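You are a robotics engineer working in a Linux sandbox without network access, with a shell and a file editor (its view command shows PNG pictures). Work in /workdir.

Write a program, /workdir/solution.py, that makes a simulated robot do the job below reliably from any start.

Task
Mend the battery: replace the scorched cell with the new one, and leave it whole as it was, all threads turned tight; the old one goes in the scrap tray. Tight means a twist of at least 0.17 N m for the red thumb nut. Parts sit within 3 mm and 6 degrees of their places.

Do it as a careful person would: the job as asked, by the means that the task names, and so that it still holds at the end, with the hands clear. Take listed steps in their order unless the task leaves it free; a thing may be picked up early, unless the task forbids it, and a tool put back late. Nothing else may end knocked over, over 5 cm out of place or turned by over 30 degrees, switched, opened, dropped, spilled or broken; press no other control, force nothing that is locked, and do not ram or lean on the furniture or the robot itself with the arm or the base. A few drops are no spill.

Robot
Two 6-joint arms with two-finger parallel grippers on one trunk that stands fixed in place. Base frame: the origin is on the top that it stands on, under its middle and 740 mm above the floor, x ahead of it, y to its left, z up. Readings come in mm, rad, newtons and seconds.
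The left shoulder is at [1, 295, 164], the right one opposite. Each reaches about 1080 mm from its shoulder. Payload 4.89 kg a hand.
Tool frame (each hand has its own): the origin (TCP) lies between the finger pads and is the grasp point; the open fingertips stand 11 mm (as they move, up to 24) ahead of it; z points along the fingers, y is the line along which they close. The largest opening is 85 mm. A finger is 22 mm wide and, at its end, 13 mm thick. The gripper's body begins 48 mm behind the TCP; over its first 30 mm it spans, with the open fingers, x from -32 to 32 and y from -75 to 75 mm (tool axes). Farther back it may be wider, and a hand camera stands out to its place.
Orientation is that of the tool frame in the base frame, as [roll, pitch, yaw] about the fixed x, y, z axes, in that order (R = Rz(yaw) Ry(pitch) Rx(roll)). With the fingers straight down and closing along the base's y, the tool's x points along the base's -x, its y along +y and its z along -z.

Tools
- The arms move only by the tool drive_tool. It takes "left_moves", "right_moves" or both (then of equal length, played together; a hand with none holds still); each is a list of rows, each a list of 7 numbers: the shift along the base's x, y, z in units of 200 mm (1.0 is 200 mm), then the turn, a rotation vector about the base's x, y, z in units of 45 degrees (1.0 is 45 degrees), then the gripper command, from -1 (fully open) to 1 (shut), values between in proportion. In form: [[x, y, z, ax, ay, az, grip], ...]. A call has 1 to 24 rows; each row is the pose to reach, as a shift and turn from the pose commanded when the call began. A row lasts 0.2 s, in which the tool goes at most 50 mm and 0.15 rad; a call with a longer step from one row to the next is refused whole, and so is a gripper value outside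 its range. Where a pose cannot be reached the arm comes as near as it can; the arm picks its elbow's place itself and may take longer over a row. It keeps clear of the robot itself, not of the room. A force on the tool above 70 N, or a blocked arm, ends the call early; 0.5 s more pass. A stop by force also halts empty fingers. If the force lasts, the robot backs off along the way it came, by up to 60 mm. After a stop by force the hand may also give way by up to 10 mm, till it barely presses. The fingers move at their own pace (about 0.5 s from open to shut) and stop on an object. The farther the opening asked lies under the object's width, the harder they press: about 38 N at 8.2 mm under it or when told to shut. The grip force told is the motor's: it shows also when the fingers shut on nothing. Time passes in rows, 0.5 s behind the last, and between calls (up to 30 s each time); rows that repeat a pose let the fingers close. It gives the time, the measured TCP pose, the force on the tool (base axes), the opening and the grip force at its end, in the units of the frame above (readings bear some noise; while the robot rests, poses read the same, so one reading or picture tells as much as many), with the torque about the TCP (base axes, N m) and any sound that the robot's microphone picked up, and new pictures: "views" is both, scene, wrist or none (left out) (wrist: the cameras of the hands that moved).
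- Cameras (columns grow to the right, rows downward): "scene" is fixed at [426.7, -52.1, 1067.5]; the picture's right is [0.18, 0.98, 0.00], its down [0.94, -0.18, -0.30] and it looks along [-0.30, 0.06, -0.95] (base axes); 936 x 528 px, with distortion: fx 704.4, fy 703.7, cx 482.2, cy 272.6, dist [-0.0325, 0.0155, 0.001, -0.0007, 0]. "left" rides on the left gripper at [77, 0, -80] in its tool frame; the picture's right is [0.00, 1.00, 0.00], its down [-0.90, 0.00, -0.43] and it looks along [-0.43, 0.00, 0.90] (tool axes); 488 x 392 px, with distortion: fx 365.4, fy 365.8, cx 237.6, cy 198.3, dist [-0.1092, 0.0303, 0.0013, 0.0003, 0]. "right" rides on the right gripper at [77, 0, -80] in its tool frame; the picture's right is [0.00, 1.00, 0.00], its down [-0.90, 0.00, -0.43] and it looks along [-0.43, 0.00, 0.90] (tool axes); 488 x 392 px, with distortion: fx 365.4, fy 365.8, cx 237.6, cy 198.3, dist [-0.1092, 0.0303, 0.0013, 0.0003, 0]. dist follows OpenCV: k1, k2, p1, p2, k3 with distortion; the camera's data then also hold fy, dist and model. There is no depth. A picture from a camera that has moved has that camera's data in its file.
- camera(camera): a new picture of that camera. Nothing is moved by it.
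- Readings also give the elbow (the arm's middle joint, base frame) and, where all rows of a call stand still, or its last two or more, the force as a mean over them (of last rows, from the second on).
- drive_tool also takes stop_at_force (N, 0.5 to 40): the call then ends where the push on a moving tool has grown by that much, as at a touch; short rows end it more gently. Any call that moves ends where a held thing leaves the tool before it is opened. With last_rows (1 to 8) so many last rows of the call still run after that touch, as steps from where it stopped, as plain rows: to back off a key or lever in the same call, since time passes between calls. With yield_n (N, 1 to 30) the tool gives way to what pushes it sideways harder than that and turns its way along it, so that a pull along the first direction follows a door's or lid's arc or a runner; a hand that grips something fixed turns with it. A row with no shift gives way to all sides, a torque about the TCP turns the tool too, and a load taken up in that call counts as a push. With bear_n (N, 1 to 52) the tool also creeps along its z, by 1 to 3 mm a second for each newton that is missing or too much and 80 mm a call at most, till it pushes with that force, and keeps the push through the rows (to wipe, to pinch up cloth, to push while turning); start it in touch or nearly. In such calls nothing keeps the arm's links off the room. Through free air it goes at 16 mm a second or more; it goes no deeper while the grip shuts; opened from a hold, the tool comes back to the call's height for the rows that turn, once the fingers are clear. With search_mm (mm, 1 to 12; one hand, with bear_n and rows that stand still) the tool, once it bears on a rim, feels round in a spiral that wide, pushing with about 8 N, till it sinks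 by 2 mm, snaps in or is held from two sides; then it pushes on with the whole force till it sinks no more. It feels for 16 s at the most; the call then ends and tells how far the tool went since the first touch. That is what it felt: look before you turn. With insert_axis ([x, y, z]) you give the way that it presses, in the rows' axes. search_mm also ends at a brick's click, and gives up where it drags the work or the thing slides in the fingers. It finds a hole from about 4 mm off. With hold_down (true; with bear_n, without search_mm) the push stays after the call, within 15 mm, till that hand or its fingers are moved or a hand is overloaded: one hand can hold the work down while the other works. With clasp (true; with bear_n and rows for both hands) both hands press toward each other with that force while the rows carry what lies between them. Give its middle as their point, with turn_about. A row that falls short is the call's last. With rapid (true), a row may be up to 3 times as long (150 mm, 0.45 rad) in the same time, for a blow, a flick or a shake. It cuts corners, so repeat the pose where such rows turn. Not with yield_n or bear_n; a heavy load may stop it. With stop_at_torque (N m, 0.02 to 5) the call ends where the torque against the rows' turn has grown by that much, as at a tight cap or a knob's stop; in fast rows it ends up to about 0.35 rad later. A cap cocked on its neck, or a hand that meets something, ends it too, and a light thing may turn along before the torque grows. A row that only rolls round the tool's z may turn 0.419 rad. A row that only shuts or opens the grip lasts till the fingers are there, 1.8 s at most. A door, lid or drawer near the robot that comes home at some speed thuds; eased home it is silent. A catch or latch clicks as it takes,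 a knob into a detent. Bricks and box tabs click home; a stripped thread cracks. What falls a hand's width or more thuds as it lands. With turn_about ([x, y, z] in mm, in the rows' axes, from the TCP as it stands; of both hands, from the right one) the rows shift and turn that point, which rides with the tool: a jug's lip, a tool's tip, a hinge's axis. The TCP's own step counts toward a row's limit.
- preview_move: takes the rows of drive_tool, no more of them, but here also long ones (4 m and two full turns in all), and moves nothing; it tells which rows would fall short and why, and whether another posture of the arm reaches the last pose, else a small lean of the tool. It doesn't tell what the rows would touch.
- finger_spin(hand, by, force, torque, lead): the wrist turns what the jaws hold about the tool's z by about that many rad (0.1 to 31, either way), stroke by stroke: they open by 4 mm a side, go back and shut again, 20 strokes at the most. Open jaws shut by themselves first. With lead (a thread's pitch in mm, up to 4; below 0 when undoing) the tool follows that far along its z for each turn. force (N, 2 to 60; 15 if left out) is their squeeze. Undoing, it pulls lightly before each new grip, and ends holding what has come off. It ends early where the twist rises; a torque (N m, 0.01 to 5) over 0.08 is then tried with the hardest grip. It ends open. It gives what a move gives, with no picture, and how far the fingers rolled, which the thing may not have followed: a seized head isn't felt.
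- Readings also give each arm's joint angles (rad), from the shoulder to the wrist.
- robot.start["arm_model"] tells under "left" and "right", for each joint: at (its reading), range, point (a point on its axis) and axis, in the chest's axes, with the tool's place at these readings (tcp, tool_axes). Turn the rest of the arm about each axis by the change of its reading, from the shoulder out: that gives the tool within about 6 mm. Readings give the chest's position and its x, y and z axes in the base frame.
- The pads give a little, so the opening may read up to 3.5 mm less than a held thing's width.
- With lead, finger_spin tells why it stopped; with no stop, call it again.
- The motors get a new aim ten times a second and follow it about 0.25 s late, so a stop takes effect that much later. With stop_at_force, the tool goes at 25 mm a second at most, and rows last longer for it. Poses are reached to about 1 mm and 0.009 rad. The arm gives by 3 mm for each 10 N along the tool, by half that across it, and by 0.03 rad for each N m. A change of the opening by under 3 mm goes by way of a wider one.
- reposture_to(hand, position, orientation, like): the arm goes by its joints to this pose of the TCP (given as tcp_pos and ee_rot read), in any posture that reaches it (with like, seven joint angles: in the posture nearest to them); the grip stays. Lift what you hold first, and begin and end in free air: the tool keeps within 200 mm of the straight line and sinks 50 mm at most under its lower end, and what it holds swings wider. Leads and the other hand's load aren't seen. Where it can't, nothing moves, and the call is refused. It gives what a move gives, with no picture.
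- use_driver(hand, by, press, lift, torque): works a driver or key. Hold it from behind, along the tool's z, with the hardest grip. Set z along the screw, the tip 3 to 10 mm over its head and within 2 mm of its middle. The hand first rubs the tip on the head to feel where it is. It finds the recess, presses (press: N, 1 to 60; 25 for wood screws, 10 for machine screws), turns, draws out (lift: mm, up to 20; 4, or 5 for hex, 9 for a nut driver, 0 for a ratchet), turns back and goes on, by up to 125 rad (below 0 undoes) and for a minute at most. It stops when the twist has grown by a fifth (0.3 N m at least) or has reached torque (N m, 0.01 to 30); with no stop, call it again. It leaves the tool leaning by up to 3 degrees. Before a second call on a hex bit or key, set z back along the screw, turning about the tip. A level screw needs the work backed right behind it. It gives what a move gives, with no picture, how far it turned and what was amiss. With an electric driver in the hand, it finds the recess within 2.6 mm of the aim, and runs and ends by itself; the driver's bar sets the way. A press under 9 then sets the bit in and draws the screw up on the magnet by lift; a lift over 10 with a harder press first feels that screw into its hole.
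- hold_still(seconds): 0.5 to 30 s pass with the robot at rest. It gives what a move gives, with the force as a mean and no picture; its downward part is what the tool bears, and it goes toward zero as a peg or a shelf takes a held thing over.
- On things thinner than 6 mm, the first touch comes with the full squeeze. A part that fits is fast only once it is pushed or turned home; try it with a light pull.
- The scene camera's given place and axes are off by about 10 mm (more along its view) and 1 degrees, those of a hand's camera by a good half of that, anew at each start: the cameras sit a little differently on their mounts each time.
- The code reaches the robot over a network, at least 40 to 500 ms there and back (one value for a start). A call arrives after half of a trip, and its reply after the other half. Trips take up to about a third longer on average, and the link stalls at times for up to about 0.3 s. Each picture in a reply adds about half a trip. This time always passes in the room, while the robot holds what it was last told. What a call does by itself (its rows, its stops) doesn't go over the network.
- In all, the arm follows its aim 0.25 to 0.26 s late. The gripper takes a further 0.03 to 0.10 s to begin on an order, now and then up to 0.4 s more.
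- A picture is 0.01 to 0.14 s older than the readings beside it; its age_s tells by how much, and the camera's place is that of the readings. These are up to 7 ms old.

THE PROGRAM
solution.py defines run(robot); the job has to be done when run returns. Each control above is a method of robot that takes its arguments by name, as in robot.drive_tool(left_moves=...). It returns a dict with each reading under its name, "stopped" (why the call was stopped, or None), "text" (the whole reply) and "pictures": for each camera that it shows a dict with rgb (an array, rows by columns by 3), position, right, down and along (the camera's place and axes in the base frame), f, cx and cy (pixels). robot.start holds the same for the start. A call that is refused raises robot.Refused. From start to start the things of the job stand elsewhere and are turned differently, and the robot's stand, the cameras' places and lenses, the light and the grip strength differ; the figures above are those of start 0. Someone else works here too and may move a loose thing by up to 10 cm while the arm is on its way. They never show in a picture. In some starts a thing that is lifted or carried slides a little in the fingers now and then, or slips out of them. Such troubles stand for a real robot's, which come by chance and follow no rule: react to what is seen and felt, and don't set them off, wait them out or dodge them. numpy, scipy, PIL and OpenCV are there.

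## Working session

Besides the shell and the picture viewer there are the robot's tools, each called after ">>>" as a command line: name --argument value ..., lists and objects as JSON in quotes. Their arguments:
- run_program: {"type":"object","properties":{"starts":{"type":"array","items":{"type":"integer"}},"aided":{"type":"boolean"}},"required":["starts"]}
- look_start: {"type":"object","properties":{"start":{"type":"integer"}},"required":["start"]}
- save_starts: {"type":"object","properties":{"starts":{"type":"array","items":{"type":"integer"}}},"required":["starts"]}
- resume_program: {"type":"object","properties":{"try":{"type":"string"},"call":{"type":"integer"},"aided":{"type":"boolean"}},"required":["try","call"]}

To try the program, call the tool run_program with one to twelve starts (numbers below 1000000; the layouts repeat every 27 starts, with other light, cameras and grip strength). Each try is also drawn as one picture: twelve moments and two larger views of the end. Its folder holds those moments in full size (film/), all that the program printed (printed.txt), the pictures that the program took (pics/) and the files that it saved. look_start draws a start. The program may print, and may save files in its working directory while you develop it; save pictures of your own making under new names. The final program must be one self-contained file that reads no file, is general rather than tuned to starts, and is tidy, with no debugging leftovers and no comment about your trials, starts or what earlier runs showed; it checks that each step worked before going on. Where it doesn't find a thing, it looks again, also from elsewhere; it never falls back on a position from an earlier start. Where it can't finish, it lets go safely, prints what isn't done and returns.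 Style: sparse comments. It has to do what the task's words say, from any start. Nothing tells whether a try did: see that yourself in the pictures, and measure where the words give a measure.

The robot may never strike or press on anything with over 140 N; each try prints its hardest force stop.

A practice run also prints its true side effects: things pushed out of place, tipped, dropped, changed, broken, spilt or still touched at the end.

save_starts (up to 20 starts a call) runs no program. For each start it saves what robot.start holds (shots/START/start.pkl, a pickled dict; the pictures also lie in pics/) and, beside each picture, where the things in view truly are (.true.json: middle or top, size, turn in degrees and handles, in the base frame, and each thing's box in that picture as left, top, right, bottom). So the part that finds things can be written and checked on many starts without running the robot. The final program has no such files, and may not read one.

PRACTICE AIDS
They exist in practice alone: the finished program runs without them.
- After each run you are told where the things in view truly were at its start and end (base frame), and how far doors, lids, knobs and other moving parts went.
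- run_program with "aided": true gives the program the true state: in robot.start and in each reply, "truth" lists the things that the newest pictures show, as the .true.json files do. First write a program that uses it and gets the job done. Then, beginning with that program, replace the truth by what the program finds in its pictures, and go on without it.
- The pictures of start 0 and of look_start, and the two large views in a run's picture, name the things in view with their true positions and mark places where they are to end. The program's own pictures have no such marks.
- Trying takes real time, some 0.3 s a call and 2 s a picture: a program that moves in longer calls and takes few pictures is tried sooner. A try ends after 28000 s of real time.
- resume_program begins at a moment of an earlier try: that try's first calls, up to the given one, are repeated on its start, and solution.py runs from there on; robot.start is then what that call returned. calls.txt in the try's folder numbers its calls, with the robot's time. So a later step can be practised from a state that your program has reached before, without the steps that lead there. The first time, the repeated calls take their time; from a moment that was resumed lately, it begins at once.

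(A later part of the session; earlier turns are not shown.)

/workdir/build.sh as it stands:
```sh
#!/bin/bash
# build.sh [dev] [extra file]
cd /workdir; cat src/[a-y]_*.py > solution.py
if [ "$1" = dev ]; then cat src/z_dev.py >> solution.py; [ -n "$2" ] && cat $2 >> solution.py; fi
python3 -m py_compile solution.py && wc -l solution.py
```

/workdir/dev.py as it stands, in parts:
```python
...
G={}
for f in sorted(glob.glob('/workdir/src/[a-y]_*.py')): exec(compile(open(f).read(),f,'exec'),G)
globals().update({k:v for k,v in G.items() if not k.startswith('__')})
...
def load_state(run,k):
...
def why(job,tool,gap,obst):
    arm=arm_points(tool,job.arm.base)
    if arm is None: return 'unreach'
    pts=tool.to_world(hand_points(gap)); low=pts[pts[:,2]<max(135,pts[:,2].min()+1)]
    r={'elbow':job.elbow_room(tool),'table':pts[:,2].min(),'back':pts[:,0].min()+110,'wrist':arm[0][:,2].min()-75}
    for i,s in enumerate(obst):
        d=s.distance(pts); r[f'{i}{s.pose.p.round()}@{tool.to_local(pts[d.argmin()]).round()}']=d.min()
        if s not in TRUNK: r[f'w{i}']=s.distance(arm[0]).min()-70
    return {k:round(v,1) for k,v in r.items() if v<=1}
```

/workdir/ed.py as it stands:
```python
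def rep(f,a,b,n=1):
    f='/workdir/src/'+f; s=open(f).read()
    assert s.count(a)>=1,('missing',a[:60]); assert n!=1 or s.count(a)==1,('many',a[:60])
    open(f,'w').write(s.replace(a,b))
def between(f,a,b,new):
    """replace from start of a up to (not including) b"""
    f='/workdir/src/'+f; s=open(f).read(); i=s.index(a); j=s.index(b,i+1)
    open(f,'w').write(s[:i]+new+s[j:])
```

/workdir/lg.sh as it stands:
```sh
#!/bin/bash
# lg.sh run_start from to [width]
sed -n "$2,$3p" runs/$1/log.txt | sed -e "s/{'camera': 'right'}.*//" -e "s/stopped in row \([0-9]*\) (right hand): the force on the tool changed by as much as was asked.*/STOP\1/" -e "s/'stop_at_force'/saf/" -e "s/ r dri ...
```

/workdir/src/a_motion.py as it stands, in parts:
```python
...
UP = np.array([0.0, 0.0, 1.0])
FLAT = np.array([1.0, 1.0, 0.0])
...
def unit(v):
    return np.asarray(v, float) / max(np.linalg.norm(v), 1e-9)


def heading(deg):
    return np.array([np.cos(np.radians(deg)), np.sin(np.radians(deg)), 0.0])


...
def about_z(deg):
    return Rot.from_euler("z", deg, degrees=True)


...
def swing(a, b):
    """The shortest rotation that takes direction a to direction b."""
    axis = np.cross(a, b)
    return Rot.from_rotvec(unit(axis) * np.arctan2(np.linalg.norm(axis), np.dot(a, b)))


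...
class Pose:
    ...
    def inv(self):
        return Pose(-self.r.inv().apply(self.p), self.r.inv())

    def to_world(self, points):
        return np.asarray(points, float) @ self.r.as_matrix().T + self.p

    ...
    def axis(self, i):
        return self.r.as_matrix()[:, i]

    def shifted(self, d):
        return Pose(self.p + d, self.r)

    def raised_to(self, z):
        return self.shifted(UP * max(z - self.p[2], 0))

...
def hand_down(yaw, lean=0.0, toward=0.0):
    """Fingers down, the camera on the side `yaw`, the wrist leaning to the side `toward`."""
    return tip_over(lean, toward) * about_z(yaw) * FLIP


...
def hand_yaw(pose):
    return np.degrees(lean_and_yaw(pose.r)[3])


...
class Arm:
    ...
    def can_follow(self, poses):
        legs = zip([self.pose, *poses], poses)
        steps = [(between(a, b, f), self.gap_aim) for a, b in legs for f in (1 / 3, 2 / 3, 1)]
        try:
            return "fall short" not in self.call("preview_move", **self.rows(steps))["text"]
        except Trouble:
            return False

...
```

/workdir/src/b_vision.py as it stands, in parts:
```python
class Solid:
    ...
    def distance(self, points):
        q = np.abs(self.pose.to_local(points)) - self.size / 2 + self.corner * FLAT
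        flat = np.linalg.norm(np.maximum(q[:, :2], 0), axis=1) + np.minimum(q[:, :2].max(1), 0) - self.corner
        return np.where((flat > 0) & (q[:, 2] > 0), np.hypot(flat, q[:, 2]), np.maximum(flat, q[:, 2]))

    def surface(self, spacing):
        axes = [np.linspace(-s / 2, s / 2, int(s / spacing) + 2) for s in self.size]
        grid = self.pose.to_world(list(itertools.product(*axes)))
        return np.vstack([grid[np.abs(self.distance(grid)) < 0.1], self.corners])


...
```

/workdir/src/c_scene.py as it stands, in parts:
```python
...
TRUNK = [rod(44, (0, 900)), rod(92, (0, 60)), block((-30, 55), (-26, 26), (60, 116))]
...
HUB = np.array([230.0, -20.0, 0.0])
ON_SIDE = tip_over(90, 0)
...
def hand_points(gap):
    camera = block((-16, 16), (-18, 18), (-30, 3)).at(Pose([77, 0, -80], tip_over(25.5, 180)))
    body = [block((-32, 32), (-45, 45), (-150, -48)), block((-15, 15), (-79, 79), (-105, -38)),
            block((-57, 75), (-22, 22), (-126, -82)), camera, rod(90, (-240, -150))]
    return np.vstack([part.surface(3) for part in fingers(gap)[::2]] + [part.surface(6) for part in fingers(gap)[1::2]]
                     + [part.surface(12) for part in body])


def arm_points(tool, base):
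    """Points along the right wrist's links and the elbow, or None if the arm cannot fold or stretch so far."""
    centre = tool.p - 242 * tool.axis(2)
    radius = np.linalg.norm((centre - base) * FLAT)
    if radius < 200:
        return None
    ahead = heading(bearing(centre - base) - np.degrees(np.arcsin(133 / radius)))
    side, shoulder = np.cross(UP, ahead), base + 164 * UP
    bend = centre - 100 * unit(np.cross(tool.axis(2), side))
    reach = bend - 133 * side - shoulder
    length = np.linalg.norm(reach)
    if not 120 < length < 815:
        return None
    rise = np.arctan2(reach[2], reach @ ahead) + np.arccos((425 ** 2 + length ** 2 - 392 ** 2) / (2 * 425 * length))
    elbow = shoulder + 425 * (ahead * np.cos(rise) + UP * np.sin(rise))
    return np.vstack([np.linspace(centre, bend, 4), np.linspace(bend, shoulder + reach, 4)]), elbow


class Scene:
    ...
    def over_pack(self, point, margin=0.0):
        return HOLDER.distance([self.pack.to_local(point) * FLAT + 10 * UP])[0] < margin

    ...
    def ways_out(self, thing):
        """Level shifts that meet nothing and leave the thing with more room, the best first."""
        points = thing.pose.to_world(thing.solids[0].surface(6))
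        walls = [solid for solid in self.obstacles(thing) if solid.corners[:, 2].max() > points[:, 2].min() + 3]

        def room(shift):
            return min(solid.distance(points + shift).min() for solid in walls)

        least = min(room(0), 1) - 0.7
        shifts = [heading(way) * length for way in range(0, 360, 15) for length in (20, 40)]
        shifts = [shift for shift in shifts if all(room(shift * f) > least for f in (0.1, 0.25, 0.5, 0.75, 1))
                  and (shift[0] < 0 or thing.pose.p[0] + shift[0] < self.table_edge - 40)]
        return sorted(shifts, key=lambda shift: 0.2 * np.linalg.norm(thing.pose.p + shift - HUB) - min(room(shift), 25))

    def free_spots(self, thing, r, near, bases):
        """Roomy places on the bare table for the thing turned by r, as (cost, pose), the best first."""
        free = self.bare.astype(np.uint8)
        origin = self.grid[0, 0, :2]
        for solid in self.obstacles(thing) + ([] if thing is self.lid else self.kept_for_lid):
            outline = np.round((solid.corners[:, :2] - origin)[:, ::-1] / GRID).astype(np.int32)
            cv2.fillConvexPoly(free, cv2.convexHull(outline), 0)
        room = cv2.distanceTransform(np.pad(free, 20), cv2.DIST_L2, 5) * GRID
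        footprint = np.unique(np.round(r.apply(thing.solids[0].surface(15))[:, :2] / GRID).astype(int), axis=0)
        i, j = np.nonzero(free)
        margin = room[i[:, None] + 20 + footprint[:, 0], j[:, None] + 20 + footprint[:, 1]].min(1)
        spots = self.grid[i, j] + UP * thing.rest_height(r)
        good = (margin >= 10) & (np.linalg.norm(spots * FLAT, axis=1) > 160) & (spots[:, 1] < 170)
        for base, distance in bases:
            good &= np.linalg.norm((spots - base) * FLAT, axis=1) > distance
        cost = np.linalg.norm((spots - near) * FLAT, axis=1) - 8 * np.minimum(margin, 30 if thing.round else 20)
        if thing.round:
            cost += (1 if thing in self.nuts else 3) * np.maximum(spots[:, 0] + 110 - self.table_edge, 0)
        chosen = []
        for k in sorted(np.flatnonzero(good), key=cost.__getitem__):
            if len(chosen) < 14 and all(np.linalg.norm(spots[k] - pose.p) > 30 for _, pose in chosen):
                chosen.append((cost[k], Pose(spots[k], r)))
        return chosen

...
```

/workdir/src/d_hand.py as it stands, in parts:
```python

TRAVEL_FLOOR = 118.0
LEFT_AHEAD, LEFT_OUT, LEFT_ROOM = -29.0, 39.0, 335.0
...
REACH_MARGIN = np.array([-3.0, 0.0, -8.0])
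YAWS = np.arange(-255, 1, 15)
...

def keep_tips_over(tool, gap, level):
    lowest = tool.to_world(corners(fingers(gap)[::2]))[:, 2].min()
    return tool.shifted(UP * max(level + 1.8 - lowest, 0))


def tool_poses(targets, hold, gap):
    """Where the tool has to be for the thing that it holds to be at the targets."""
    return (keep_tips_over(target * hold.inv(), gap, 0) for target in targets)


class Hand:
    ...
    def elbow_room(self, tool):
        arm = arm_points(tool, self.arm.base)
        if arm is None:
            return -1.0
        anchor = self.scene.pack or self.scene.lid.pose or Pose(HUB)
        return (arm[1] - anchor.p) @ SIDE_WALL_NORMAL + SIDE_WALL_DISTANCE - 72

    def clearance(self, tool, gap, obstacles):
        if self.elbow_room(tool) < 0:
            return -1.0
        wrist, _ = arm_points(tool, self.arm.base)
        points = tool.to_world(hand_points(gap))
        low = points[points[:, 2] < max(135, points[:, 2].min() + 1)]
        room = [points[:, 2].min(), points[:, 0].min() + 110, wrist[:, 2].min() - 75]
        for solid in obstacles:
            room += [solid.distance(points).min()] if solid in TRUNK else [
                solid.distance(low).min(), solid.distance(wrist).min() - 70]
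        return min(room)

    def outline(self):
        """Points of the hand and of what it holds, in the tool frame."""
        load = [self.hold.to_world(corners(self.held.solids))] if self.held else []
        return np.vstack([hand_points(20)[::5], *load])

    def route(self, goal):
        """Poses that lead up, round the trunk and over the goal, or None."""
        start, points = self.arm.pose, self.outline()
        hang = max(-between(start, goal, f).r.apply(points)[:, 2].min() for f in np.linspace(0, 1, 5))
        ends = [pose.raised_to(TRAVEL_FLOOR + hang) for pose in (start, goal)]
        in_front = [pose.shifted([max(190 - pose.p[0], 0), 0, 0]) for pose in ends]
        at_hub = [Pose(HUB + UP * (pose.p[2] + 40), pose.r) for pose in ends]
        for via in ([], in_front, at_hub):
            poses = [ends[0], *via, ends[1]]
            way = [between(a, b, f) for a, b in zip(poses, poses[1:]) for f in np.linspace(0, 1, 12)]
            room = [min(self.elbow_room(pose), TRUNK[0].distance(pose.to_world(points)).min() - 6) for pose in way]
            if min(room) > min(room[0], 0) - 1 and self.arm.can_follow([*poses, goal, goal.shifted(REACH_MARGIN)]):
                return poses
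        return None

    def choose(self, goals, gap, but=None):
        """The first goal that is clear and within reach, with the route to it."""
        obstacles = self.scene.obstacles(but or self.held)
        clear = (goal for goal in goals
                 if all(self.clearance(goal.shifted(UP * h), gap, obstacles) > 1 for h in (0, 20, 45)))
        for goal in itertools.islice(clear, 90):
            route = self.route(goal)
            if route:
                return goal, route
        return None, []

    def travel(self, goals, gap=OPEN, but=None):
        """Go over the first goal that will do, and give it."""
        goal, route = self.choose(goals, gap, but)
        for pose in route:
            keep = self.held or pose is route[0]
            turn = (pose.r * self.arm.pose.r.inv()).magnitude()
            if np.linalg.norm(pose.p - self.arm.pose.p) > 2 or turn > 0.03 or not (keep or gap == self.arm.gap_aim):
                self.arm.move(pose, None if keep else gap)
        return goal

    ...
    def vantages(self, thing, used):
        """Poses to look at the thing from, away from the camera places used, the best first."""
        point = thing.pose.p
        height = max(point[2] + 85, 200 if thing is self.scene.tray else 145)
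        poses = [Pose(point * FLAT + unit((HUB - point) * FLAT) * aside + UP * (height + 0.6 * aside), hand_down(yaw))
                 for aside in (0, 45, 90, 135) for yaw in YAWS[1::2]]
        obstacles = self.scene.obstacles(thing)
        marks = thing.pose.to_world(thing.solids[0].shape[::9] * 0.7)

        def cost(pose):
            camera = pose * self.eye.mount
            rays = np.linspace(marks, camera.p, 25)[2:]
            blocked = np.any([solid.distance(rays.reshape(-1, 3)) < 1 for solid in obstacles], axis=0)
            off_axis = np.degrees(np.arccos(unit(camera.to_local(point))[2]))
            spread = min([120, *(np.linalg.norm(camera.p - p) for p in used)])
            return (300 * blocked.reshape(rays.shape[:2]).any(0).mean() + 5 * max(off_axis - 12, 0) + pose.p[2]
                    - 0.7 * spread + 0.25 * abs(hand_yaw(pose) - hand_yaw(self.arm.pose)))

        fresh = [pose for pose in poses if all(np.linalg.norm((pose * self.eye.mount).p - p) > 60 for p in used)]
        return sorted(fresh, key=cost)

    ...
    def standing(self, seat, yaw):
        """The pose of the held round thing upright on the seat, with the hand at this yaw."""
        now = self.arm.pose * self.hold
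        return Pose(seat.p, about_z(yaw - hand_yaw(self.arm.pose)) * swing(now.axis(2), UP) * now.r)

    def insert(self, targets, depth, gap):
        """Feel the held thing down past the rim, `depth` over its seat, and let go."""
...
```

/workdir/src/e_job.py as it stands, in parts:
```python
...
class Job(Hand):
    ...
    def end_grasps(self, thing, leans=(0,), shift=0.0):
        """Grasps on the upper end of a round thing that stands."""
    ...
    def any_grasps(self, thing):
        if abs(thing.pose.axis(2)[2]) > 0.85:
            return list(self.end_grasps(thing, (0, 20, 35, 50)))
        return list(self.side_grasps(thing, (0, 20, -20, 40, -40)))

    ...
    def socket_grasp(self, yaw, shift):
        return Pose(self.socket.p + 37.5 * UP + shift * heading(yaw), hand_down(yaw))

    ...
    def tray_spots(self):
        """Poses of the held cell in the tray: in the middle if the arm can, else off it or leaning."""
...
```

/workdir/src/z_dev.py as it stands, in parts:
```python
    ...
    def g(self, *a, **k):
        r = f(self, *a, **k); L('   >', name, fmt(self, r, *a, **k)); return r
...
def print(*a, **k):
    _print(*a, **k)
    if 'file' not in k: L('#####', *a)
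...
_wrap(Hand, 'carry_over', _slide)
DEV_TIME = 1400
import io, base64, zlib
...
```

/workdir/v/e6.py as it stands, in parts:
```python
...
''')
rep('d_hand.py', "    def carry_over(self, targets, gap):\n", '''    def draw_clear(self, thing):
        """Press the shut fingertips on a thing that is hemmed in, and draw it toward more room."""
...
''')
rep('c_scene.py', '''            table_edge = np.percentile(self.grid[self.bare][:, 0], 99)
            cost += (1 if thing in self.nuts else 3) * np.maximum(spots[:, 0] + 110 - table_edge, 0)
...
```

```bash
cd /workdir; mkdir -p v/src_022; cp src/* v/src_022/; cat > v/e7.py <<'EOF'
import sys; sys.path.insert(0,'/workdir')
from ed import *
rep('c_scene.py', "cost += (1 if thing in self.nuts else 3) * np.maximum", "cost += 3 * np.maximum")
rep('c_scene.py', '''    """Points along the right wrist's links and the elbow, or None if the arm cannot fold or stretch so far."""''',
 '''    """Points along the right arm from the wrist to the elbow, or None if it cannot fold or stretch so far."""''')
rep('c_scene.py', '''    return np.vstack([np.linspace(centre, bend, 4), np.linspace(bend, shoulder + reach, 4)]), elbow
''', '''    joints = [centre, bend, shoulder + reach, elbow]
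    return np.vstack([np.linspace(a, b, 6) for a, b in zip(joints, joints[1:])])
''')
rep('d_hand.py', "(arm[1] - anchor.p)", "(arm[-1] - anchor.p)")
rep('d_hand.py', "TRAVEL_FLOOR = 118.0", "TRAVEL_FLOOR, LOW_FLOOR = 118.0, 55.0")
between('d_hand.py', "        wrist, _ = arm_points", "    def outline", '''        arm = arm_points(tool, self.arm.base)
        points = tool.to_world(hand_points(gap))
        low = points[points[:, 2] < max(135, points[:, 2].min() + 1)]
        room = [points[:, 2].min(), points[:, 0].min() + 110, arm[:, 2].min() - 75]
        for solid in obstacles:
            near, girth = (points, 28) if solid in TRUNK else (low, 70)
            room += [solid.distance(near).min(), solid.distance(arm).min() - girth]
        return min(room)

''')
between('d_hand.py', "    def route(self", "    def choose", '''    def route_ends(self, goal, floor):
        """The present pose and the goal, raised till the hand and its load stay over the floor."""
        start, points = self.arm.pose, self.outline()
        hang = max(-between(start, goal, f).r.apply(points)[:, 2].min() for f in np.linspace(0, 1, 5))
        return [pose.raised_to(floor + hang) for pose in (start, goal)]

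    def route(self, goal):
        """Poses that lead up, round the trunk and over the goal, or None."""
        ends, points = self.route_ends(goal, TRAVEL_FLOOR), self.outline()
        in_front = [pose.shifted([max(190 - pose.p[0], 0), 0, 0]) for pose in ends]
        at_hub = [Pose(HUB + UP * (pose.p[2] + 40), pose.r) for pose in ends]
        for via in ([], in_front, at_hub):
            poses = [ends[0], *via, ends[1]]
            room = [min(self.elbow_room(pose), TRUNK[0].distance(pose.to_world(points)).min() - 6) for pose in way(poses)]
            if min(room) > min(room[0], 0) - 1 and self.arm.can_follow([*poses, goal, goal.shifted(REACH_MARGIN)]):
                return poses
        return None

    def low_route(self, goal):
        """Poses that carry the held thing low, past the tall things and not over them, or None."""
        ends, obstacles = self.route_ends(goal, LOW_FLOOR), self.scene.obstacles(self.held)
        if ends[0].p[2] < self.arm.pose.p[2] + 10 or ends[1].p[2] < goal.p[2] + 35:
            return None
        outside_pack = [end.shifted(45 * unit((end.p - self.scene.pack.p) * FLAT))
                        for end in ends if self.scene.over_pack(end.p)]
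        poses = [ends[0], *outside_pack, ends[1]]
        load, steps = self.hold.to_world(self.held.solids[0].surface(6)), way(poses, 20)
        room = [min(self.clearance(pose, round(self.held.width), obstacles),
                    *(solid.distance(pose.to_world(load)).min() for solid in obstacles)) for pose in steps]
        wanted = [min(16, *(room[i] + 0.15 * np.linalg.norm(pose.p - steps[i].p) for i in (0, -1))) for pose in steps]
        return poses if min(np.subtract(room, wanted)) > -1 and self.arm.can_follow(poses) else None

''')
rep('d_hand.py', '''        goal, route = self.choose(goals, gap, but)
        for pose in route:
''', '''        goal, route = self.choose(goals, gap, but)
        if goal and self.held:
            route = self.low_route(goal) or route
        for pose in route:
''')
rep('d_hand.py', '''def keep_tips_over(''', '''def way(poses, count=12):
    return [between(a, b, f) for a, b in zip(poses, poses[1:]) for f in np.linspace(0, 1, count)]


def keep_tips_over(''')
rep('c_scene.py', "heading(way) * length for way in", "heading(angle) * length for angle in")
rep('d_hand.py', '''                 for aside in (0, 45, 90, 135) for yaw in YAWS[1::2]]
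''', '''                 for aside in (0, 45, 90) for yaw in YAWS[1::2]]
        leaning = [hand_down(*turn) for turn in itertools.product(YAWS[1::3], (25, 45), range(-90, 136, 45))]
        poses += [Pose(point - 160 * r.apply(UP), r) for r in leaning]
''')
rep('d_hand.py', '''                    - 0.7 * spread + 0.25''', '''                    + 400 * (1 + pose.axis(2)[2]) - 0.7 * spread + 0.25''')
rep('../dev.py', "r={'elbow':job.elbow_room(tool),'table':pts[:,2].min(),'back':pts[:,0].min()+110,'wrist':arm[0][:,2].min()-75}", "r={'elbow':job.elbow_room(tool),'table':pts[:,2].min(),'back':pts[:,0].min()+110,'wrist':arm[:,2].min()-75}")
rep('../dev.py', "if s not in TRUNK: r[f'w{i}']=s.distance(arm[0]).min()-70", "r[f'w{i}']=s.distance(arm).min()-(28 if s in TRUNK else 70)")
EOF
python3 v/e7.py; ./build.sh dev; cat > v/t_g.py <<'EOF'
import sys; sys.path.insert(0,'/workdir')
from dev import *
def show(ps): return ps and [(list(p.p.round()),round(hand_yaw(p)),round(np.degrees(np.arccos(-p.axis(2)[2])))) for p in ps]
def at(job,pose): job.arm.reply.update(right_tcp_pos=pose.p,right_ee_rot=pose.r.as_euler('xyz'))
job=load_state('022_start13',2); nut=job.scene.nuts[0]
nut.pose=Pose([142.3,-281.2,12.2],swing(UP,unit([-0.31,0.67,0.68])))
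t=time.time(); vs=job.vantages(nut,[]); print(time.time()-t); g=job.choose(vs,85)[0]; print(show([g]),time.time()-t)
job=load_state('022_start1',6); old=job.scene.old; old.pose=Pose([-81,109,9],about_z(64)*ON_SIDE)
vs=job.vantages(old,[]); ob=job.scene.obstacles(); print(show([g for g in vs if job.clearance(g,85,ob)>1][:5]))
print(show([g for g in job.any_grasps(old) if job.clearance(g,27,job.scene.obstacles(old))>1][:5]))
for run in ['020_start%d'%s for s in (10,25,14,16,17,21,22,23,26)]:
    job=load_state(run,6); sc=job.scene; g=job.socket_grasp(job.socket_yaw,job.socket_shift)
    job.held,job.hold=sc.old,g.inv()*job.socket; at(job,g.shifted(UP*24)); sc.old.pose=job.socket.shifted(UP*24)
    t=time.time(); goal,_=job.choose(tool_poses(job.tray_spots(),job.hold,30),30); a=job.low_route(goal); t=time.time()-t
    job=load_state(run,7); sc=job.scene; g=job.choose(list(job.end_grasps(sc.new,shift=job.socket_shift)),27,sc.new)[0]
    job.held,job.hold=sc.new,g.inv()*sc.new.pose; at(job,g.shifted(UP*8))
    goal=job.standing(job.socket,job.socket_yaw)*job.hold.inv(); b=job.low_route(goal)
    print(run,'%.1f'%t,show(a),'|',show(b) or (sc.new.pose.p-sc.pack.p).round())
EOF
python3 v/t_g.py | sed 's/np.float64//g; s/[()]//g; s/\.0//g' | cut -c1-300
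```

```text
1654 solution.py
0.5046679973602295
[[190, -233, 157], -105, 25] 0.571115255355835
[[-33, 157, 154], -105, 25, [-13, 109, 154], -60, 25, [-33, 157, 154], -60, 25, [-33, 157, 154], -150, 25, [-13, 109, 154], -150, 25]
[]/workdir/v/t_g.py:3: RuntimeWarning: invalid value encountered in arccos
  def show(ps): return ps and [(list(p.p.round()),round(hand_yaw(p)),round(np.degrees(np.arccos(-p.axis(2)[2])))) for p in ps]
Traceback (most recent call last):
  File "/workdir/v/t_g.py", line 18, in <module>
    print(run,'%.1f'%t,show(a),'|',show(b) or (sc.new.pose.p-sc.pack.p).round())
                                   ~~~~^^^
  File "/workdir/v/t_g.py", line 3, in show
    def show(ps): return ps and [(list(p.p.round()),round(hand_yaw(p)),round(np.degrees(np.arccos(-p.axis(2)[2])))) for p in ps]
                                                                       ~~~~~^^^^^^^^^^^^^^^^^^^^^^^^^^^^^^^^^^^^^^
ValueError: cannot convert float NaN to integer
```

```bash
cd /workdir; sed -i 's/np.arccos(-p.axis(2)\[2\])/np.arccos(min(1,-p.axis(2)[2]))/' v/t_g.py; python3 v/t_g.py | sed 's/np.float64//g; s/[()]//g; s/\.0//g' | cut -c1-300
```

```text
0.5753521919250488
[[190, -233, 157], -105, 25] 0.6536293029785156
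[[-33, 157, 154], -105, 25, [-13, 109, 154], -60, 25, [-33, 157, 154], -60, 25, [-33, 157, 154], -150, 25, [-13, 109, 154], -150, 25]
[]
020_start10 0.9 None | [[161, -1, 125], -90, 0, [127, -39, 125], -130, 0, [106, -79, 125], -130, 0]
020_start25 0.9 [[106, -79, 125], -130, 0, [127, -39, 125], -130, 0, [89, 145, 125], -90, 0] | [-101.  -52.   32.]
020_start14 0.8 [[157, 21, 125], -130, 0, [177, 61, 125], -130, 0, [28, 196, 125], -90, 0] | [[186, 98, 125], -90, 0, [177, 61, 125], -130, 0, [157, 21, 125], -130, 0]
020_start16 0.8 None | [[120, 62, 125], -90, 0, [177, 11, 125], -130, 0, [157, -29, 125], -130, 0]
020_start17 0.8 None | [[161, 54, 125], -90, 0, [177, 11, 125], -130, 0, [156, -29, 125], -130, 0]
020_start21 0.9 [[156, 71, 125], -130, 0, [177, 111, 125], -130, 0, [71, 225, 125], -90, 0] | [[284, -47, 125], -90, 0, [177, 111, 125], -130, 0, [156, 71, 125], -130, 0]
020_start22 0.8 None | [[286, 92, 125], -90, 0, [178, 11, 125], -130, 0, [157, -29, 125], -130, 0]
020_start23 0.9 None | [[224, 35, 125], -90, 0, [127, -39, 125], -130, 0, [106, -79, 125], -130, 0]
020_start26 1 None | [[206, -4, 125], -90, 0, [127, -39, 125], -130, 0, [107, -79, 125], -130, 0]
```

```bash
cd /workdir; sed -i 's/^DEV_TIME = 1400/DEV_TIME = 2000/' src/z_dev.py; ./build.sh dev
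```

```text
1654 solution.py
```

>>> run_program --starts '[100,101,102,103,104,105,106,107,108,109]'

```text
start 100: the program ran to its end; ended at 962 s after 417 calls; force stops 0; side effects: none; picture: runs/023_start100/film.png
truly, at the start (base frame, mm): green cell middle [154.0, -128.0, 45.0], turned 90.0 degrees; green cell middle [154.0, -104.0, 45.0], turned 90.0 degrees; green cell middle [154.0, -80.0, 45.0], turned 90.0 degrees; green cell middle [154.0, -56.0, 45.0], turned 90.0 degrees; new cell middle [87.0, -264.0, 33.0], turned 153.0 degrees; green cell middle [106.0, -56.0, 45.0], turned 90.0 degrees; green cell middle [106.0, -32.0, 45.0], turned 90.0 degrees; orange pack lid middle [130.0, -80.0, 91.0], turned 90.0 degrees; red thumb nut middle [130.0, -120.0, 92.0], turned 90.0 degrees; red thumb nut middle [130.0, -40.0, 92.0], turned 90.0 degrees; scorched cell middle [154.0, -32.0, 45.0], turned 90.0 degrees; scrap tray top [83.0, 121.0, 4.0], turned 86.0 degrees
truly, at the end (base frame, mm): green cell middle [154.0, -128.0, 45.0], turned 91.0 degrees; green cell middle [154.0, -105.0, 45.0], turned 90.0 degrees; green cell middle [155.0, -80.0, 45.0], turned 90.0 degrees; green cell middle [155.0, -56.0, 45.0], turned 89.0 degrees; new cell middle [155.0, -32.0, 45.0], turned 111.0 degrees; green cell middle [106.0, -80.0, 45.0], turned 89.0 degrees; green cell middle [106.0, -55.0, 45.0], turned 89.0 degrees; green cell middle [107.0, -31.0, 45.0], turned 88.0 degrees; orange pack lid middle [130.0, -79.0, 91.0], turned 89.0 degrees; red thumb nut middle [130.0, -120.0, 92.0], turned 70.0 degrees; red thumb nut middle [131.0, -40.0, 92.0], turned 124.0 degrees; scorched cell middle [84.0, 121.0, 37.0], turned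 129.0 degrees; scrap tray top [83.0, 121.0, 4.0], turned 86.0 degrees; cell holder middle [130.0, -80.0, 54.0], turned 89.0 degrees; scrap tray middle [83.0, 121.0, 15.0], turned 86.0 degrees
Done: find the pack.
Done: get the new cell ready.
Done: take the first nut off.
Done: take the second nut off.
Done: take the lid off.
Done: find the scorched cell.
Done: put the scorched cell in the scrap tray.
Done: put the new cell in.
Done: put the lid on.
The nut holds 0.26 N m.
Done: screw the first nut tight.
The nut holds 0.26 N m.
Done: screw the second nut tight.
The nut holds 0.25 N m.
Done: check the first nut again.
Done: withdraw the hand.

start 101: the program ran to its end; ended at 1020 s after 425 calls; force stops 0; side effects: none; picture: runs/023_start101/film.png
truly, at the start (base frame, mm): new cell middle [75.0, -190.0, 33.0], turned 20.0 degrees; orange pack lid middle [130.0, -30.0, 91.0], turned 90.0 degrees; red thumb nut middle [130.0, -70.0, 92.0], turned 90.0 degrees; red thumb nut middle [130.0, 10.0, 92.0], turned 90.0 degrees; scrap tray top [126.0, 175.0, 4.0], turned 91.0 degrees; green sample tube middle [245.0, 513.0, 42.0], turned 90.0 degrees
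truly, at the end (base frame, mm): green cell middle [153.0, -79.0, 45.0], turned 90.0 degrees; green cell middle [154.0, -55.0, 45.0], turned 89.0 degrees; green cell middle [154.0, -31.0, 45.0], turned 89.0 degrees; green cell middle [155.0, -6.0, 45.0], turned 90.0 degrees; new cell middle [155.0, 18.0, 45.0], turned -22.0 degrees; orange pack lid middle [130.0, -31.0, 91.0], turned 89.0 degrees; red thumb nut middle [129.0, -70.0, 92.0], turned 49.0 degrees; red thumb nut middle [131.0, 10.0, 92.0], turned -42.0 degrees; scorched cell middle [128.0, 173.0, 37.0], turned 130.0 degrees; scrap tray top [126.0, 175.0, 4.0], turned 91.0 degrees; cell holder middle [130.0, -30.0, 54.0], turned 89.0 degrees; scrap tray middle [126.0, 175.0, 15.0], turned 91.0 degrees
Done: find the pack.
Done: get the new cell ready.
Done: take the first nut off.
Done: take the second nut off.
Done: take the lid off.
Done: find the scorched cell.
Done: put the scorched cell in the scrap tray.
Done: put the new cell in.
Done: put the lid on.
The nut holds 0.24 N m.
Done: screw the first nut tight.
The nut holds 0.26 N m.
Done: screw the second nut tight.
The nut holds 0.26 N m.
Done: check the first nut again.
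Done: withdraw the hand.

start 102: the program ran to its end; ended at 864 s after 411 calls; force stops 0; side effects: none; picture: runs/023_start102/film.png
truly, at the start (base frame, mm): green cell middle [154.0, -28.0, 45.0], turned 90.0 degrees; green cell middle [154.0, -4.0, 45.0], turned 90.0 degrees; green cell middle [154.0, 20.0, 45.0], turned 90.0 degrees; green cell middle [154.0, 44.0, 45.0], turned 90.0 degrees; new cell middle [283.0, -51.0, 33.0], turned 93.0 degrees; orange pack lid middle [130.0, 20.0, 91.0], turned 90.0 degrees; red thumb nut middle [130.0, -20.0, 92.0], turned 90.0 degrees; red thumb nut middle [130.0, 60.0, 92.0], turned 90.0 degrees; scorched cell middle [154.0, 68.0, 45.0], turned 90.0 degrees; green sample tube middle [245.0, 563.0, 42.0], turned 90.0 degrees; purple sample tube middle [245.0, 619.0, 42.0], turned 90.0 degrees; red sample tube middle [245.0, 675.0, 42.0], turned 90.0 degrees; blue sample tube middle [245.0, 731.0, 42.0], turned 90.0 degrees
truly, at the end (base frame, mm): green cell middle [153.0, -28.0, 45.0], turned 89.0 degrees; green cell middle [153.0, -4.0, 45.0], turned 88.0 degrees; green cell middle [154.0, 20.0, 45.0], turned 89.0 degrees; green cell middle [155.0, 44.0, 45.0], turned 88.0 degrees; new cell middle [155.0, 68.0, 45.0], turned 39.0 degrees; green cell middle [105.0, -27.0, 45.0], turned 88.0 degrees; orange pack lid middle [130.0, 21.0, 91.0], turned 89.0 degrees; red thumb nut middle [129.0, -20.0, 92.0], turned 32.0 degrees; red thumb nut middle [131.0, 60.0, 92.0], turned 120.0 degrees; scorched cell middle [69.0, 222.0, 37.0], turned 131.0 degrees; scrap tray top [69.0, 222.0, 4.0], turned 65.0 degrees; cell holder middle [130.0, 20.0, 54.0], turned 89.0 degrees
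Done: find the pack.
Done: get the new cell ready.
Done: take the first nut off.
Done: take the second nut off.
Done: take the lid off.
Done: find the scorched cell.
Done: put the scorched cell in the scrap tray.
Done: put the new cell in.
Done: put the lid on.
The nut holds 0.28 N m.
Done: screw the first nut tight.
The nut holds 0.22 N m.
Done: screw the second nut tight.
The nut holds 0.26 N m.
Done: check the first nut again.
Done: withdraw the hand.

start 103: the program ran to its end; ended at 882 s after 386 calls; force stops 0; side effects: none; picture: runs/023_start103/film.png
truly, at the start (base frame, mm): green cell middle [154.0, -128.0, 45.0], turned 90.0 degrees; green cell middle [154.0, -104.0, 45.0], turned 90.0 degrees; green cell middle [154.0, -80.0, 45.0], turned 90.0 degrees; green cell middle [154.0, -56.0, 45.0], turned 90.0 degrees; green cell middle [106.0, -32.0, 45.0], turned 90.0 degrees; orange pack lid middle [130.0, -80.0, 91.0], turned 90.0 degrees; red thumb nut middle [130.0, -120.0, 92.0], turned 90.0 degrees; red thumb nut middle [130.0, -40.0, 92.0], turned 90.0 degrees; scorched cell middle [154.0, -32.0, 45.0], turned 90.0 degrees
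truly, at the end (base frame, mm): green cell middle [153.0, -129.0, 45.0], turned 89.0 degrees; green cell middle [154.0, -105.0, 45.0], turned 89.0 degrees; green cell middle [154.0, -81.0, 45.0], turned 88.0 degrees; green cell middle [155.0, -57.0, 45.0], turned 89.0 degrees; new cell middle [155.0, -32.0, 45.0], turned 155.0 degrees; green cell middle [107.0, -31.0, 45.0], turned 90.0 degrees; orange pack lid middle [129.0, -79.0, 91.0], turned 89.0 degrees; red thumb nut middle [129.0, -120.0, 92.0], turned 44.0 degrees; red thumb nut middle [131.0, -40.0, 92.0], turned 120.0 degrees; scorched cell middle [46.0, 162.0, 37.0], turned 130.0 degrees; scrap tray top [45.0, 163.0, 4.0], turned 60.0 degrees; cell holder middle [130.0, -80.0, 54.0], turned 89.0 degrees; scrap tray middle [45.0, 163.0, 15.0], turned 60.0 degrees
Done: find the pack.
Done: get the new cell ready.
Done: take the first nut off.
Done: take the second nut off.
Done: take the lid off.
Done: find the scorched cell.
Done: put the scorched cell in the scrap tray.
Done: put the new cell in.
Done: put the lid on.
The nut holds 0.30 N m.
Done: screw the first nut tight.
The nut holds 0.22 N m.
Done: screw the second nut tight.
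The nut holds 0.25 N m.
Done: check the first nut again.
Done: withdraw the hand.

start 104: the program ran to its end; ended at 1576 s after 924 calls; force stops 0; side effects: none; picture: runs/023_start104/film.png
truly, at the start (base frame, mm): green cell middle [104.0, -178.0, 45.0], turned 90.0 degrees; green cell middle [104.0, -154.0, 45.0], turned 90.0 degrees; green cell middle [104.0, -130.0, 45.0], turned 90.0 degrees; green cell middle [104.0, -106.0, 45.0], turned 90.0 degrees; new cell middle [224.0, 31.0, 33.0], turned -26.0 degrees; green cell middle [56.0, -106.0, 45.0], turned 90.0 degrees; green cell middle [56.0, -82.0, 45.0], turned 90.0 degrees; orange pack lid middle [80.0, -130.0, 91.0], turned 90.0 degrees; red thumb nut middle [80.0, -170.0, 92.0], turned 90.0 degrees; red thumb nut middle [80.0, -90.0, 92.0], turned 90.0 degrees; scorched cell middle [104.0, -82.0, 45.0], turned 90.0 degrees; scrap tray top [66.0, 147.0, 4.0], turned 102.0 degrees
truly, at the end (base frame, mm): green cell middle [104.0, -179.0, 45.0], turned 90.0 degrees; green cell middle [104.0, -155.0, 45.0], turned 90.0 degrees; green cell middle [104.0, -131.0, 45.0], turned 90.0 degrees; green cell middle [104.0, -106.0, 45.0], turned 90.0 degrees; new cell middle [224.0, 31.0, 33.0], turned -26.0 degrees; green cell middle [56.0, -179.0, 45.0], turned 89.0 degrees; green cell middle [56.0, -155.0, 45.0], turned 89.0 degrees; green cell middle [56.0, -131.0, 45.0], turned 90.0 degrees; green cell middle [56.0, -107.0, 45.0], turned 90.0 degrees; green cell middle [56.0, -82.0, 45.0], turned 90.0 degrees; orange pack lid middle [217.0, -135.0, 14.0], turned 99.0 degrees; red thumb nut middle [195.0, -25.0, 8.0], turned 57.0 degrees; red thumb nut middle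 [230.0, 81.0, 8.0], turned 91.0 degrees; scorched cell middle [104.0, -82.0, 45.0], turned 90.0 degrees; scrap tray top [66.0, 147.0, 4.0], turned 102.0 degrees; cell holder middle [80.0, -130.0, 54.0], turned 90.0 degrees
Done: find the pack.
Done: get the new cell ready.
Done: take the first nut off.
Done: take the second nut off.
Trouble: the held thing has slipped.
Trouble: the lid was not found.
Trouble: the lid was not found.
Trouble: the lid was not found.
Trouble: the lid was not found.
Trouble: the lid was not found.
Trouble: the lid was not found.
Trouble: the lid was not found.
Trouble: the lid was not found.
Stopped, as the step failed again and again. Not done: take the lid off; find the scorched cell; put the scorched cell in the scrap tray; put the new cell in; put the lid on; screw the first nut tight; screw the second nut tight; check the first nut again; withdraw the hand.

start 105: the program ran to its end; ended at 938 s after 438 calls; force stops 0; side effects: none; picture: runs/023_start105/film.png
truly, at the start (base frame, mm): new cell middle [55.0, 55.0, 33.0], turned -22.0 degrees; orange pack lid middle [130.0, -80.0, 91.0], turned 90.0 degrees; red thumb nut middle [130.0, -120.0, 92.0], turned 90.0 degrees; red thumb nut middle [130.0, -40.0, 92.0], turned 90.0 degrees; scrap tray top [125.0, 180.0, 4.0], turned 89.0 degrees
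truly, at the end (base frame, mm): green cell middle [153.0, -128.0, 45.0], turned 90.0 degrees; green cell middle [154.0, -104.0, 45.0], turned 91.0 degrees; green cell middle [154.0, -80.0, 45.0], turned 90.0 degrees; green cell middle [154.0, -56.0, 45.0], turned 89.0 degrees; new cell middle [155.0, -32.0, 45.0], turned -61.0 degrees; orange pack lid middle [130.0, -79.0, 91.0], turned 88.0 degrees; red thumb nut middle [129.0, -120.0, 92.0], turned 61.0 degrees; red thumb nut middle [131.0, -40.0, 92.0], turned 125.0 degrees; scorched cell middle [126.0, 179.0, 37.0], turned 131.0 degrees; scrap tray top [125.0, 180.0, 4.0], turned 89.0 degrees; cell holder middle [130.0, -80.0, 54.0], turned 89.0 degrees; scrap tray middle [125.0, 180.0, 15.0], turned 89.0 degrees
Done: find the pack.
Done: get the new cell ready.
Done: take the first nut off.
Done: take the second nut off.
Done: take the lid off.
Done: find the scorched cell.
Done: put the scorched cell in the scrap tray.
Done: put the new cell in.
Done: put the lid on.
The nut holds 0.24 N m.
Done: screw the first nut tight.
The nut holds 0.24 N m.
Done: screw the second nut tight.
The nut holds 0.22 N m.
Done: check the first nut again.
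Done: withdraw the hand.

start 106: the program ran to its end; ended at 864 s after 401 calls; force stops 0; side effects: none; picture: runs/023_start106/film.png
truly, at the start (base frame, mm): green cell middle [104.0, -178.0, 45.0], turned 90.0 degrees; green cell middle [104.0, -154.0, 45.0], turned 90.0 degrees; green cell middle [104.0, -130.0, 45.0], turned 90.0 degrees; green cell middle [104.0, -106.0, 45.0], turned 90.0 degrees; new cell middle [-21.0, -182.0, 33.0], turned -67.0 degrees; green cell middle [56.0, -106.0, 45.0], turned 90.0 degrees; green cell middle [56.0, -82.0, 45.0], turned 90.0 degrees; orange pack lid middle [80.0, -130.0, 91.0], turned 90.0 degrees; red thumb nut middle [80.0, -170.0, 92.0], turned 90.0 degrees; red thumb nut middle [80.0, -90.0, 92.0], turned 90.0 degrees; scorched cell middle [104.0, -82.0, 45.0], turned 90.0 degrees; scrap tray top [87.0, 142.0, 4.0], turned 78.0 degrees
truly, at the end (base frame, mm): green cell middle [103.0, -179.0, 45.0], turned 89.0 degrees; green cell middle [104.0, -155.0, 45.0], turned 89.0 degrees; green cell middle [104.0, -131.0, 45.0], turned 89.0 degrees; green cell middle [105.0, -107.0, 45.0], turned 89.0 degrees; new cell middle [105.0, -83.0, 45.0], turned -94.0 degrees; green cell middle [56.0, -106.0, 45.0], turned 90.0 degrees; green cell middle [56.0, -82.0, 45.0], turned 89.0 degrees; orange pack lid middle [80.0, -130.0, 91.0], turned 89.0 degrees; red thumb nut middle [79.0, -170.0, 92.0], turned 47.0 degrees; red thumb nut middle [81.0, -90.0, 92.0], turned 122.0 degrees; scorched cell middle [87.0, 142.0, 37.0], turned 131.0 degrees; scrap tray top [87.0, 142.0, 4.0], turned 78.0 degrees; cell holder middle [80.0, -130.0, 54.0], turned 89.0 degrees; scrap tray middle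 [87.0, 142.0, 15.0], turned 78.0 degrees
Done: find the pack.
Done: get the new cell ready.
Done: take the first nut off.
Done: take the second nut off.
Done: take the lid off.
Done: find the scorched cell.
Done: put the scorched cell in the scrap tray.
Done: put the new cell in.
Done: put the lid on.
The nut holds 0.23 N m.
Done: screw the first nut tight.
The nut holds 0.27 N m.
Done: screw the second nut tight.
The nut holds 0.24 N m.
Done: check the first nut again.
Done: withdraw the hand.

start 107: the program ran to its end; ended at 887 s after 406 calls; force stops 0; side effects: none; picture: runs/023_start107/film.png
truly, at the start (base frame, mm): green cell middle [104.0, -178.0, 45.0], turned 90.0 degrees; green cell middle [104.0, -154.0, 45.0], turned 90.0 degrees; green cell middle [104.0, -130.0, 45.0], turned 90.0 degrees; green cell middle [104.0, -106.0, 45.0], turned 90.0 degrees; new cell middle [205.0, -8.0, 33.0], turned -149.0 degrees; green cell middle [56.0, -106.0, 45.0], turned 90.0 degrees; green cell middle [56.0, -82.0, 45.0], turned 90.0 degrees; orange pack lid middle [80.0, -130.0, 91.0], turned 90.0 degrees; red thumb nut middle [80.0, -170.0, 92.0], turned 90.0 degrees; red thumb nut middle [80.0, -90.0, 92.0], turned 90.0 degrees; scorched cell middle [104.0, -82.0, 45.0], turned 90.0 degrees; scrap tray top [22.0, 144.0, 4.0], turned 104.0 degrees
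truly, at the end (base frame, mm): green cell middle [103.0, -178.0, 45.0], turned 89.0 degrees; green cell middle [104.0, -154.0, 45.0], turned 90.0 degrees; green cell middle [104.0, -130.0, 45.0], turned 89.0 degrees; green cell middle [105.0, -106.0, 45.0], turned 91.0 degrees; new cell middle [105.0, -82.0, 45.0], turned 171.0 degrees; green cell middle [56.0, -105.0, 45.0], turned 90.0 degrees; green cell middle [56.0, -81.0, 45.0], turned 90.0 degrees; orange pack lid middle [80.0, -129.0, 91.0], turned 88.0 degrees; red thumb nut middle [79.0, -170.0, 92.0], turned 155.0 degrees; red thumb nut middle [81.0, -90.0, 92.0], turned 151.0 degrees; scrap tray top [22.0, 144.0, 4.0], turned 104.0 degrees; cell holder middle [80.0, -130.0, 54.0], turned 89.0 degrees; scrap tray middle [22.0, 144.0, 15.0], turned 104.0 degrees
Done: find the pack.
Done: get the new cell ready.
Done: take the first nut off.
Done: take the second nut off.
Done: take the lid off.
Done: find the scorched cell.
Done: put the scorched cell in the scrap tray.
Done: put the new cell in.
Done: put the lid on.
The nut holds 0.28 N m.
Done: screw the first nut tight.
The nut holds 0.23 N m.
Done: screw the second nut tight.
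The nut holds 0.23 N m.
Done: check the first nut again.
Done: withdraw the hand.

start 108: the program ran to its end; ended at 927 s after 556 calls; force stops 0; side effects: none; picture: runs/023_start108/film.png
truly, at the start (base frame, mm): green cell middle [154.0, -128.0, 45.0], turned 90.0 degrees; green cell middle [154.0, -104.0, 45.0], turned 90.0 degrees; green cell middle [154.0, -80.0, 45.0], turned 90.0 degrees; green cell middle [154.0, -56.0, 45.0], turned 90.0 degrees; new cell middle [157.0, -239.0, 33.0], turned -81.0 degrees; green cell middle [106.0, -128.0, 45.0], turned 90.0 degrees; orange pack lid middle [130.0, -80.0, 91.0], turned 90.0 degrees; red thumb nut middle [130.0, -120.0, 92.0], turned 90.0 degrees; red thumb nut middle [130.0, -40.0, 92.0], turned 90.0 degrees; scorched cell middle [154.0, -32.0, 45.0], turned 90.0 degrees; scrap tray top [28.0, 147.0, 4.0], turned -79.0 degrees
truly, at the end (base frame, mm): green cell middle [153.0, -128.0, 45.0], turned 91.0 degrees; green cell middle [154.0, -104.0, 45.0], turned 91.0 degrees; green cell middle [154.0, -80.0, 45.0], turned 90.0 degrees; green cell middle [155.0, -56.0, 45.0], turned 89.0 degrees; new cell middle [155.0, -32.0, 45.0], turned -121.0 degrees; green cell middle [105.0, -128.0, 45.0], turned 89.0 degrees; orange pack lid middle [130.0, -79.0, 91.0], turned 89.0 degrees; red thumb nut middle [129.0, -120.0, 92.0], turned 69.0 degrees; red thumb nut middle [131.0, -40.0, 92.0], turned 5.0 degrees; cell holder middle [130.0, -80.0, 54.0], turned 89.0 degrees; scrap tray middle [28.0, 147.0, 15.0], turned -79.0 degrees
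Done: find the pack.
Done: get the new cell ready.
Done: take the first nut off.
Done: take the second nut off.
Done: take the lid off.
Done: find the scorched cell.
Done: put the scorched cell in the scrap tray.
Done: put the new cell in.
Done: put the lid on.
The nut holds 0.31 N m.
Done: screw the first nut tight.
The nut holds 0.27 N m.
Done: screw the second nut tight.
The nut holds 0.32 N m.
Done: check the first nut again.
Done: withdraw the hand.

start 109: the program ran to its end; ended at 881 s after 396 calls; force stops 0; side effects: none; picture: runs/023_start109/film.png
truly, at the start (base frame, mm): green cell middle [154.0, -128.0, 45.0], turned 90.0 degrees; green cell middle [154.0, -104.0, 45.0], turned 90.0 degrees; green cell middle [154.0, -80.0, 45.0], turned 90.0 degrees; green cell middle [154.0, -56.0, 45.0], turned 90.0 degrees; new cell middle [247.0, -60.0, 33.0], turned -158.0 degrees; green cell middle [106.0, -56.0, 45.0], turned 90.0 degrees; green cell middle [106.0, -32.0, 45.0], turned 90.0 degrees; orange pack lid middle [130.0, -80.0, 91.0], turned 90.0 degrees; red thumb nut middle [130.0, -120.0, 92.0], turned 90.0 degrees; red thumb nut middle [130.0, -40.0, 92.0], turned 90.0 degrees; scorched cell middle [154.0, -32.0, 45.0], turned 90.0 degrees
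truly, at the end (base frame, mm): green cell middle [153.0, -129.0, 45.0], turned 91.0 degrees; green cell middle [154.0, -105.0, 45.0], turned 91.0 degrees; green cell middle [154.0, -81.0, 45.0], turned 89.0 degrees; green cell middle [154.0, -57.0, 45.0], turned 85.0 degrees; new cell middle [154.0, -33.0, 45.0], turned 172.0 degrees; green cell middle [106.0, -56.0, 45.0], turned 89.0 degrees; green cell middle [106.0, -32.0, 45.0], turned 89.0 degrees; orange pack lid middle [130.0, -80.0, 91.0], turned 89.0 degrees; red thumb nut middle [129.0, -120.0, 92.0], turned 57.0 degrees; red thumb nut middle [131.0, -40.0, 92.0], turned 47.0 degrees; scorched cell middle [81.0, 180.0, 37.0], turned 130.0 degrees; cell holder middle [130.0, -80.0, 54.0], turned 89.0 degrees; scrap tray middle [79.0, 183.0, 15.0], turned 108.0 degrees
Done: find the pack.
Done: get the new cell ready.
Done: take the first nut off.
Done: take the second nut off.
Done: take the lid off.
Done: find the scorched cell.
Done: put the scorched cell in the scrap tray.
Done: put the new cell in.
Done: put the lid on.
The nut holds 0.24 N m.
Done: screw the first nut tight.
The nut holds 0.23 N m.
Done: screw the second nut tight.
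The nut holds 0.22 N m.
Done: check the first nut again.
Done: withdraw the hand.
```

```bash
cd /workdir; n=$(grep -n "has slipped" runs/023_start104/log.txt | cut -d: -f1); ./lg.sh 023_start104 $((n-4)) $((n+34)) 170 | grep -v " l "
```

```text
 324.6 110 r hold_ {seconds: 1.0} [79.4 -130.2 114.3] yaw -90 lean 0.2 gap 14.1 F [1.2 -0.6 -1. ] Tz 0.03 
 327.1 111 {saf: 4.5} [79.2 -130.6 140. ] yaw -90 lean 0.2 gap 14.1 F [-0.3 0.3 -1. ] Tz -0.02 
 328.3 113 [79.1 -130.5 152.7] yaw -90 lean 0.2 gap 14.1 F [-0.5 -0.4 -1.7] Tz 0.01 
 330.1 114 [210.5 -130.1 151.7] yaw -90 lean 0.1 gap 0.1 F [0. -0.1 0. ] Tz -0.03 
 330.1 ##### Trouble: the held thing has slipped.
 331.0 115 [210.2 -130.1 151.7] yaw -90 lean 0.2 gap 0.1 F [0.2 0.1 0. ] Tz -0.03 stopped in row 1 (right hand): the held thing left the tool; the commanded pose is now t
 333.3 117 [210.4 -130.5 164.9] yaw -90 lean 0.3 gap 85.0 F [-0.6 -0.9 0.1] Tz -0.02 
 333.3 118 r camer 
 333.3 > sight (lid, None)
 338.3 120 [209.4 -130.3 164.6] yaw -210 lean 0.3 gap 85.0 F [-0.6 -1.1 -0.1] Tz 0.00 
 338.3 121 r camer 
 338.3 > sight (lid, None)
 343.4 123 [245.3 -143.4 281.8] yaw -62 lean 0.3 gap 85.0 F [-0.1 -0.6 0.4] Tz 0.00 
 345.9 124 [259.6 -149.9 330.2] yaw 0 lean 0.4 gap 85.0 F [0.3 -0.1 -0.4] Tz 0.03 
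 345.9 125 r camer 
 345.9 > sight (lid, (0.99, [217.1 -135.4 3.5]  yaw -171))
 348.6 127 [216.2 -136.3 144.5] yaw 0 lean 0.3 gap 85.0 F [-0.3 -0.3 -0.9] Tz -0.02 
 348.6 128 r camer 
 348.6 > sight (lid, (1.00, [217. -135.5 3.5]  yaw -171))
 353.5 130 [218.6 -134.6 144.6] yaw -120 lean 0.1 gap 85.0 F [0. 0.3 0.5] Tz 0.01 
 353.5 131 r camer 
 353.5 > sight (lid, None)
 358.6 133 [216.6 -135.3 144.8] yaw -240 lean 0.1 gap 85.0 F [1.4 -0.2 0.5] Tz -0.01 
 358.6 134 r camer 
 358.6 > sight (lid, None)
 363.6 136 [243.1 39.4 259.7] yaw -93 lean 0.6 gap 85.0 F [0.3 0.2 0.2] Tz 0.04 
 366.8 137 [259.7 149.5 329.2] yaw -0 lean 0.5 gap 85.0 F [0.1 -0.2 -1. ] Tz -0.03 
 366.8 138 r camer 
 366.8 > sight (lid, (0.63, [190.1 -117. 3.5]  yaw 100))
 370.4 140 [190.2 -117.3 144.6] yaw 0 lean 0.4 gap 85.0 F [-0.4 0.3 0.3] Tz 0.02 
 370.4 141 r camer 
 370.4 > sight (lid, (0.99, [217.1 -135.7 3.5]  yaw -171))
 375.3 143 [217.6 -135.5 145.2] yaw -120 lean 0.2 gap 85.0 F [0.9 0.2 0. ] Tz -0.03 
 375.3 144 r camer 
 375.3 > sight (lid, None)
 379.3 146 [217.4 -135.2 144.5] yaw -210 lean 0.2 gap 85.0 F [0.2 -1.3 0.5] Tz 0.00 
 379.3 147 r camer 
 379.3 > sight (lid, None)
 384.4 149 [147.8 74.8 253.3] yaw -59 lean 0.3 gap 85.0 F [-0.3 0.6 -0.4] Tz 0.00 
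```

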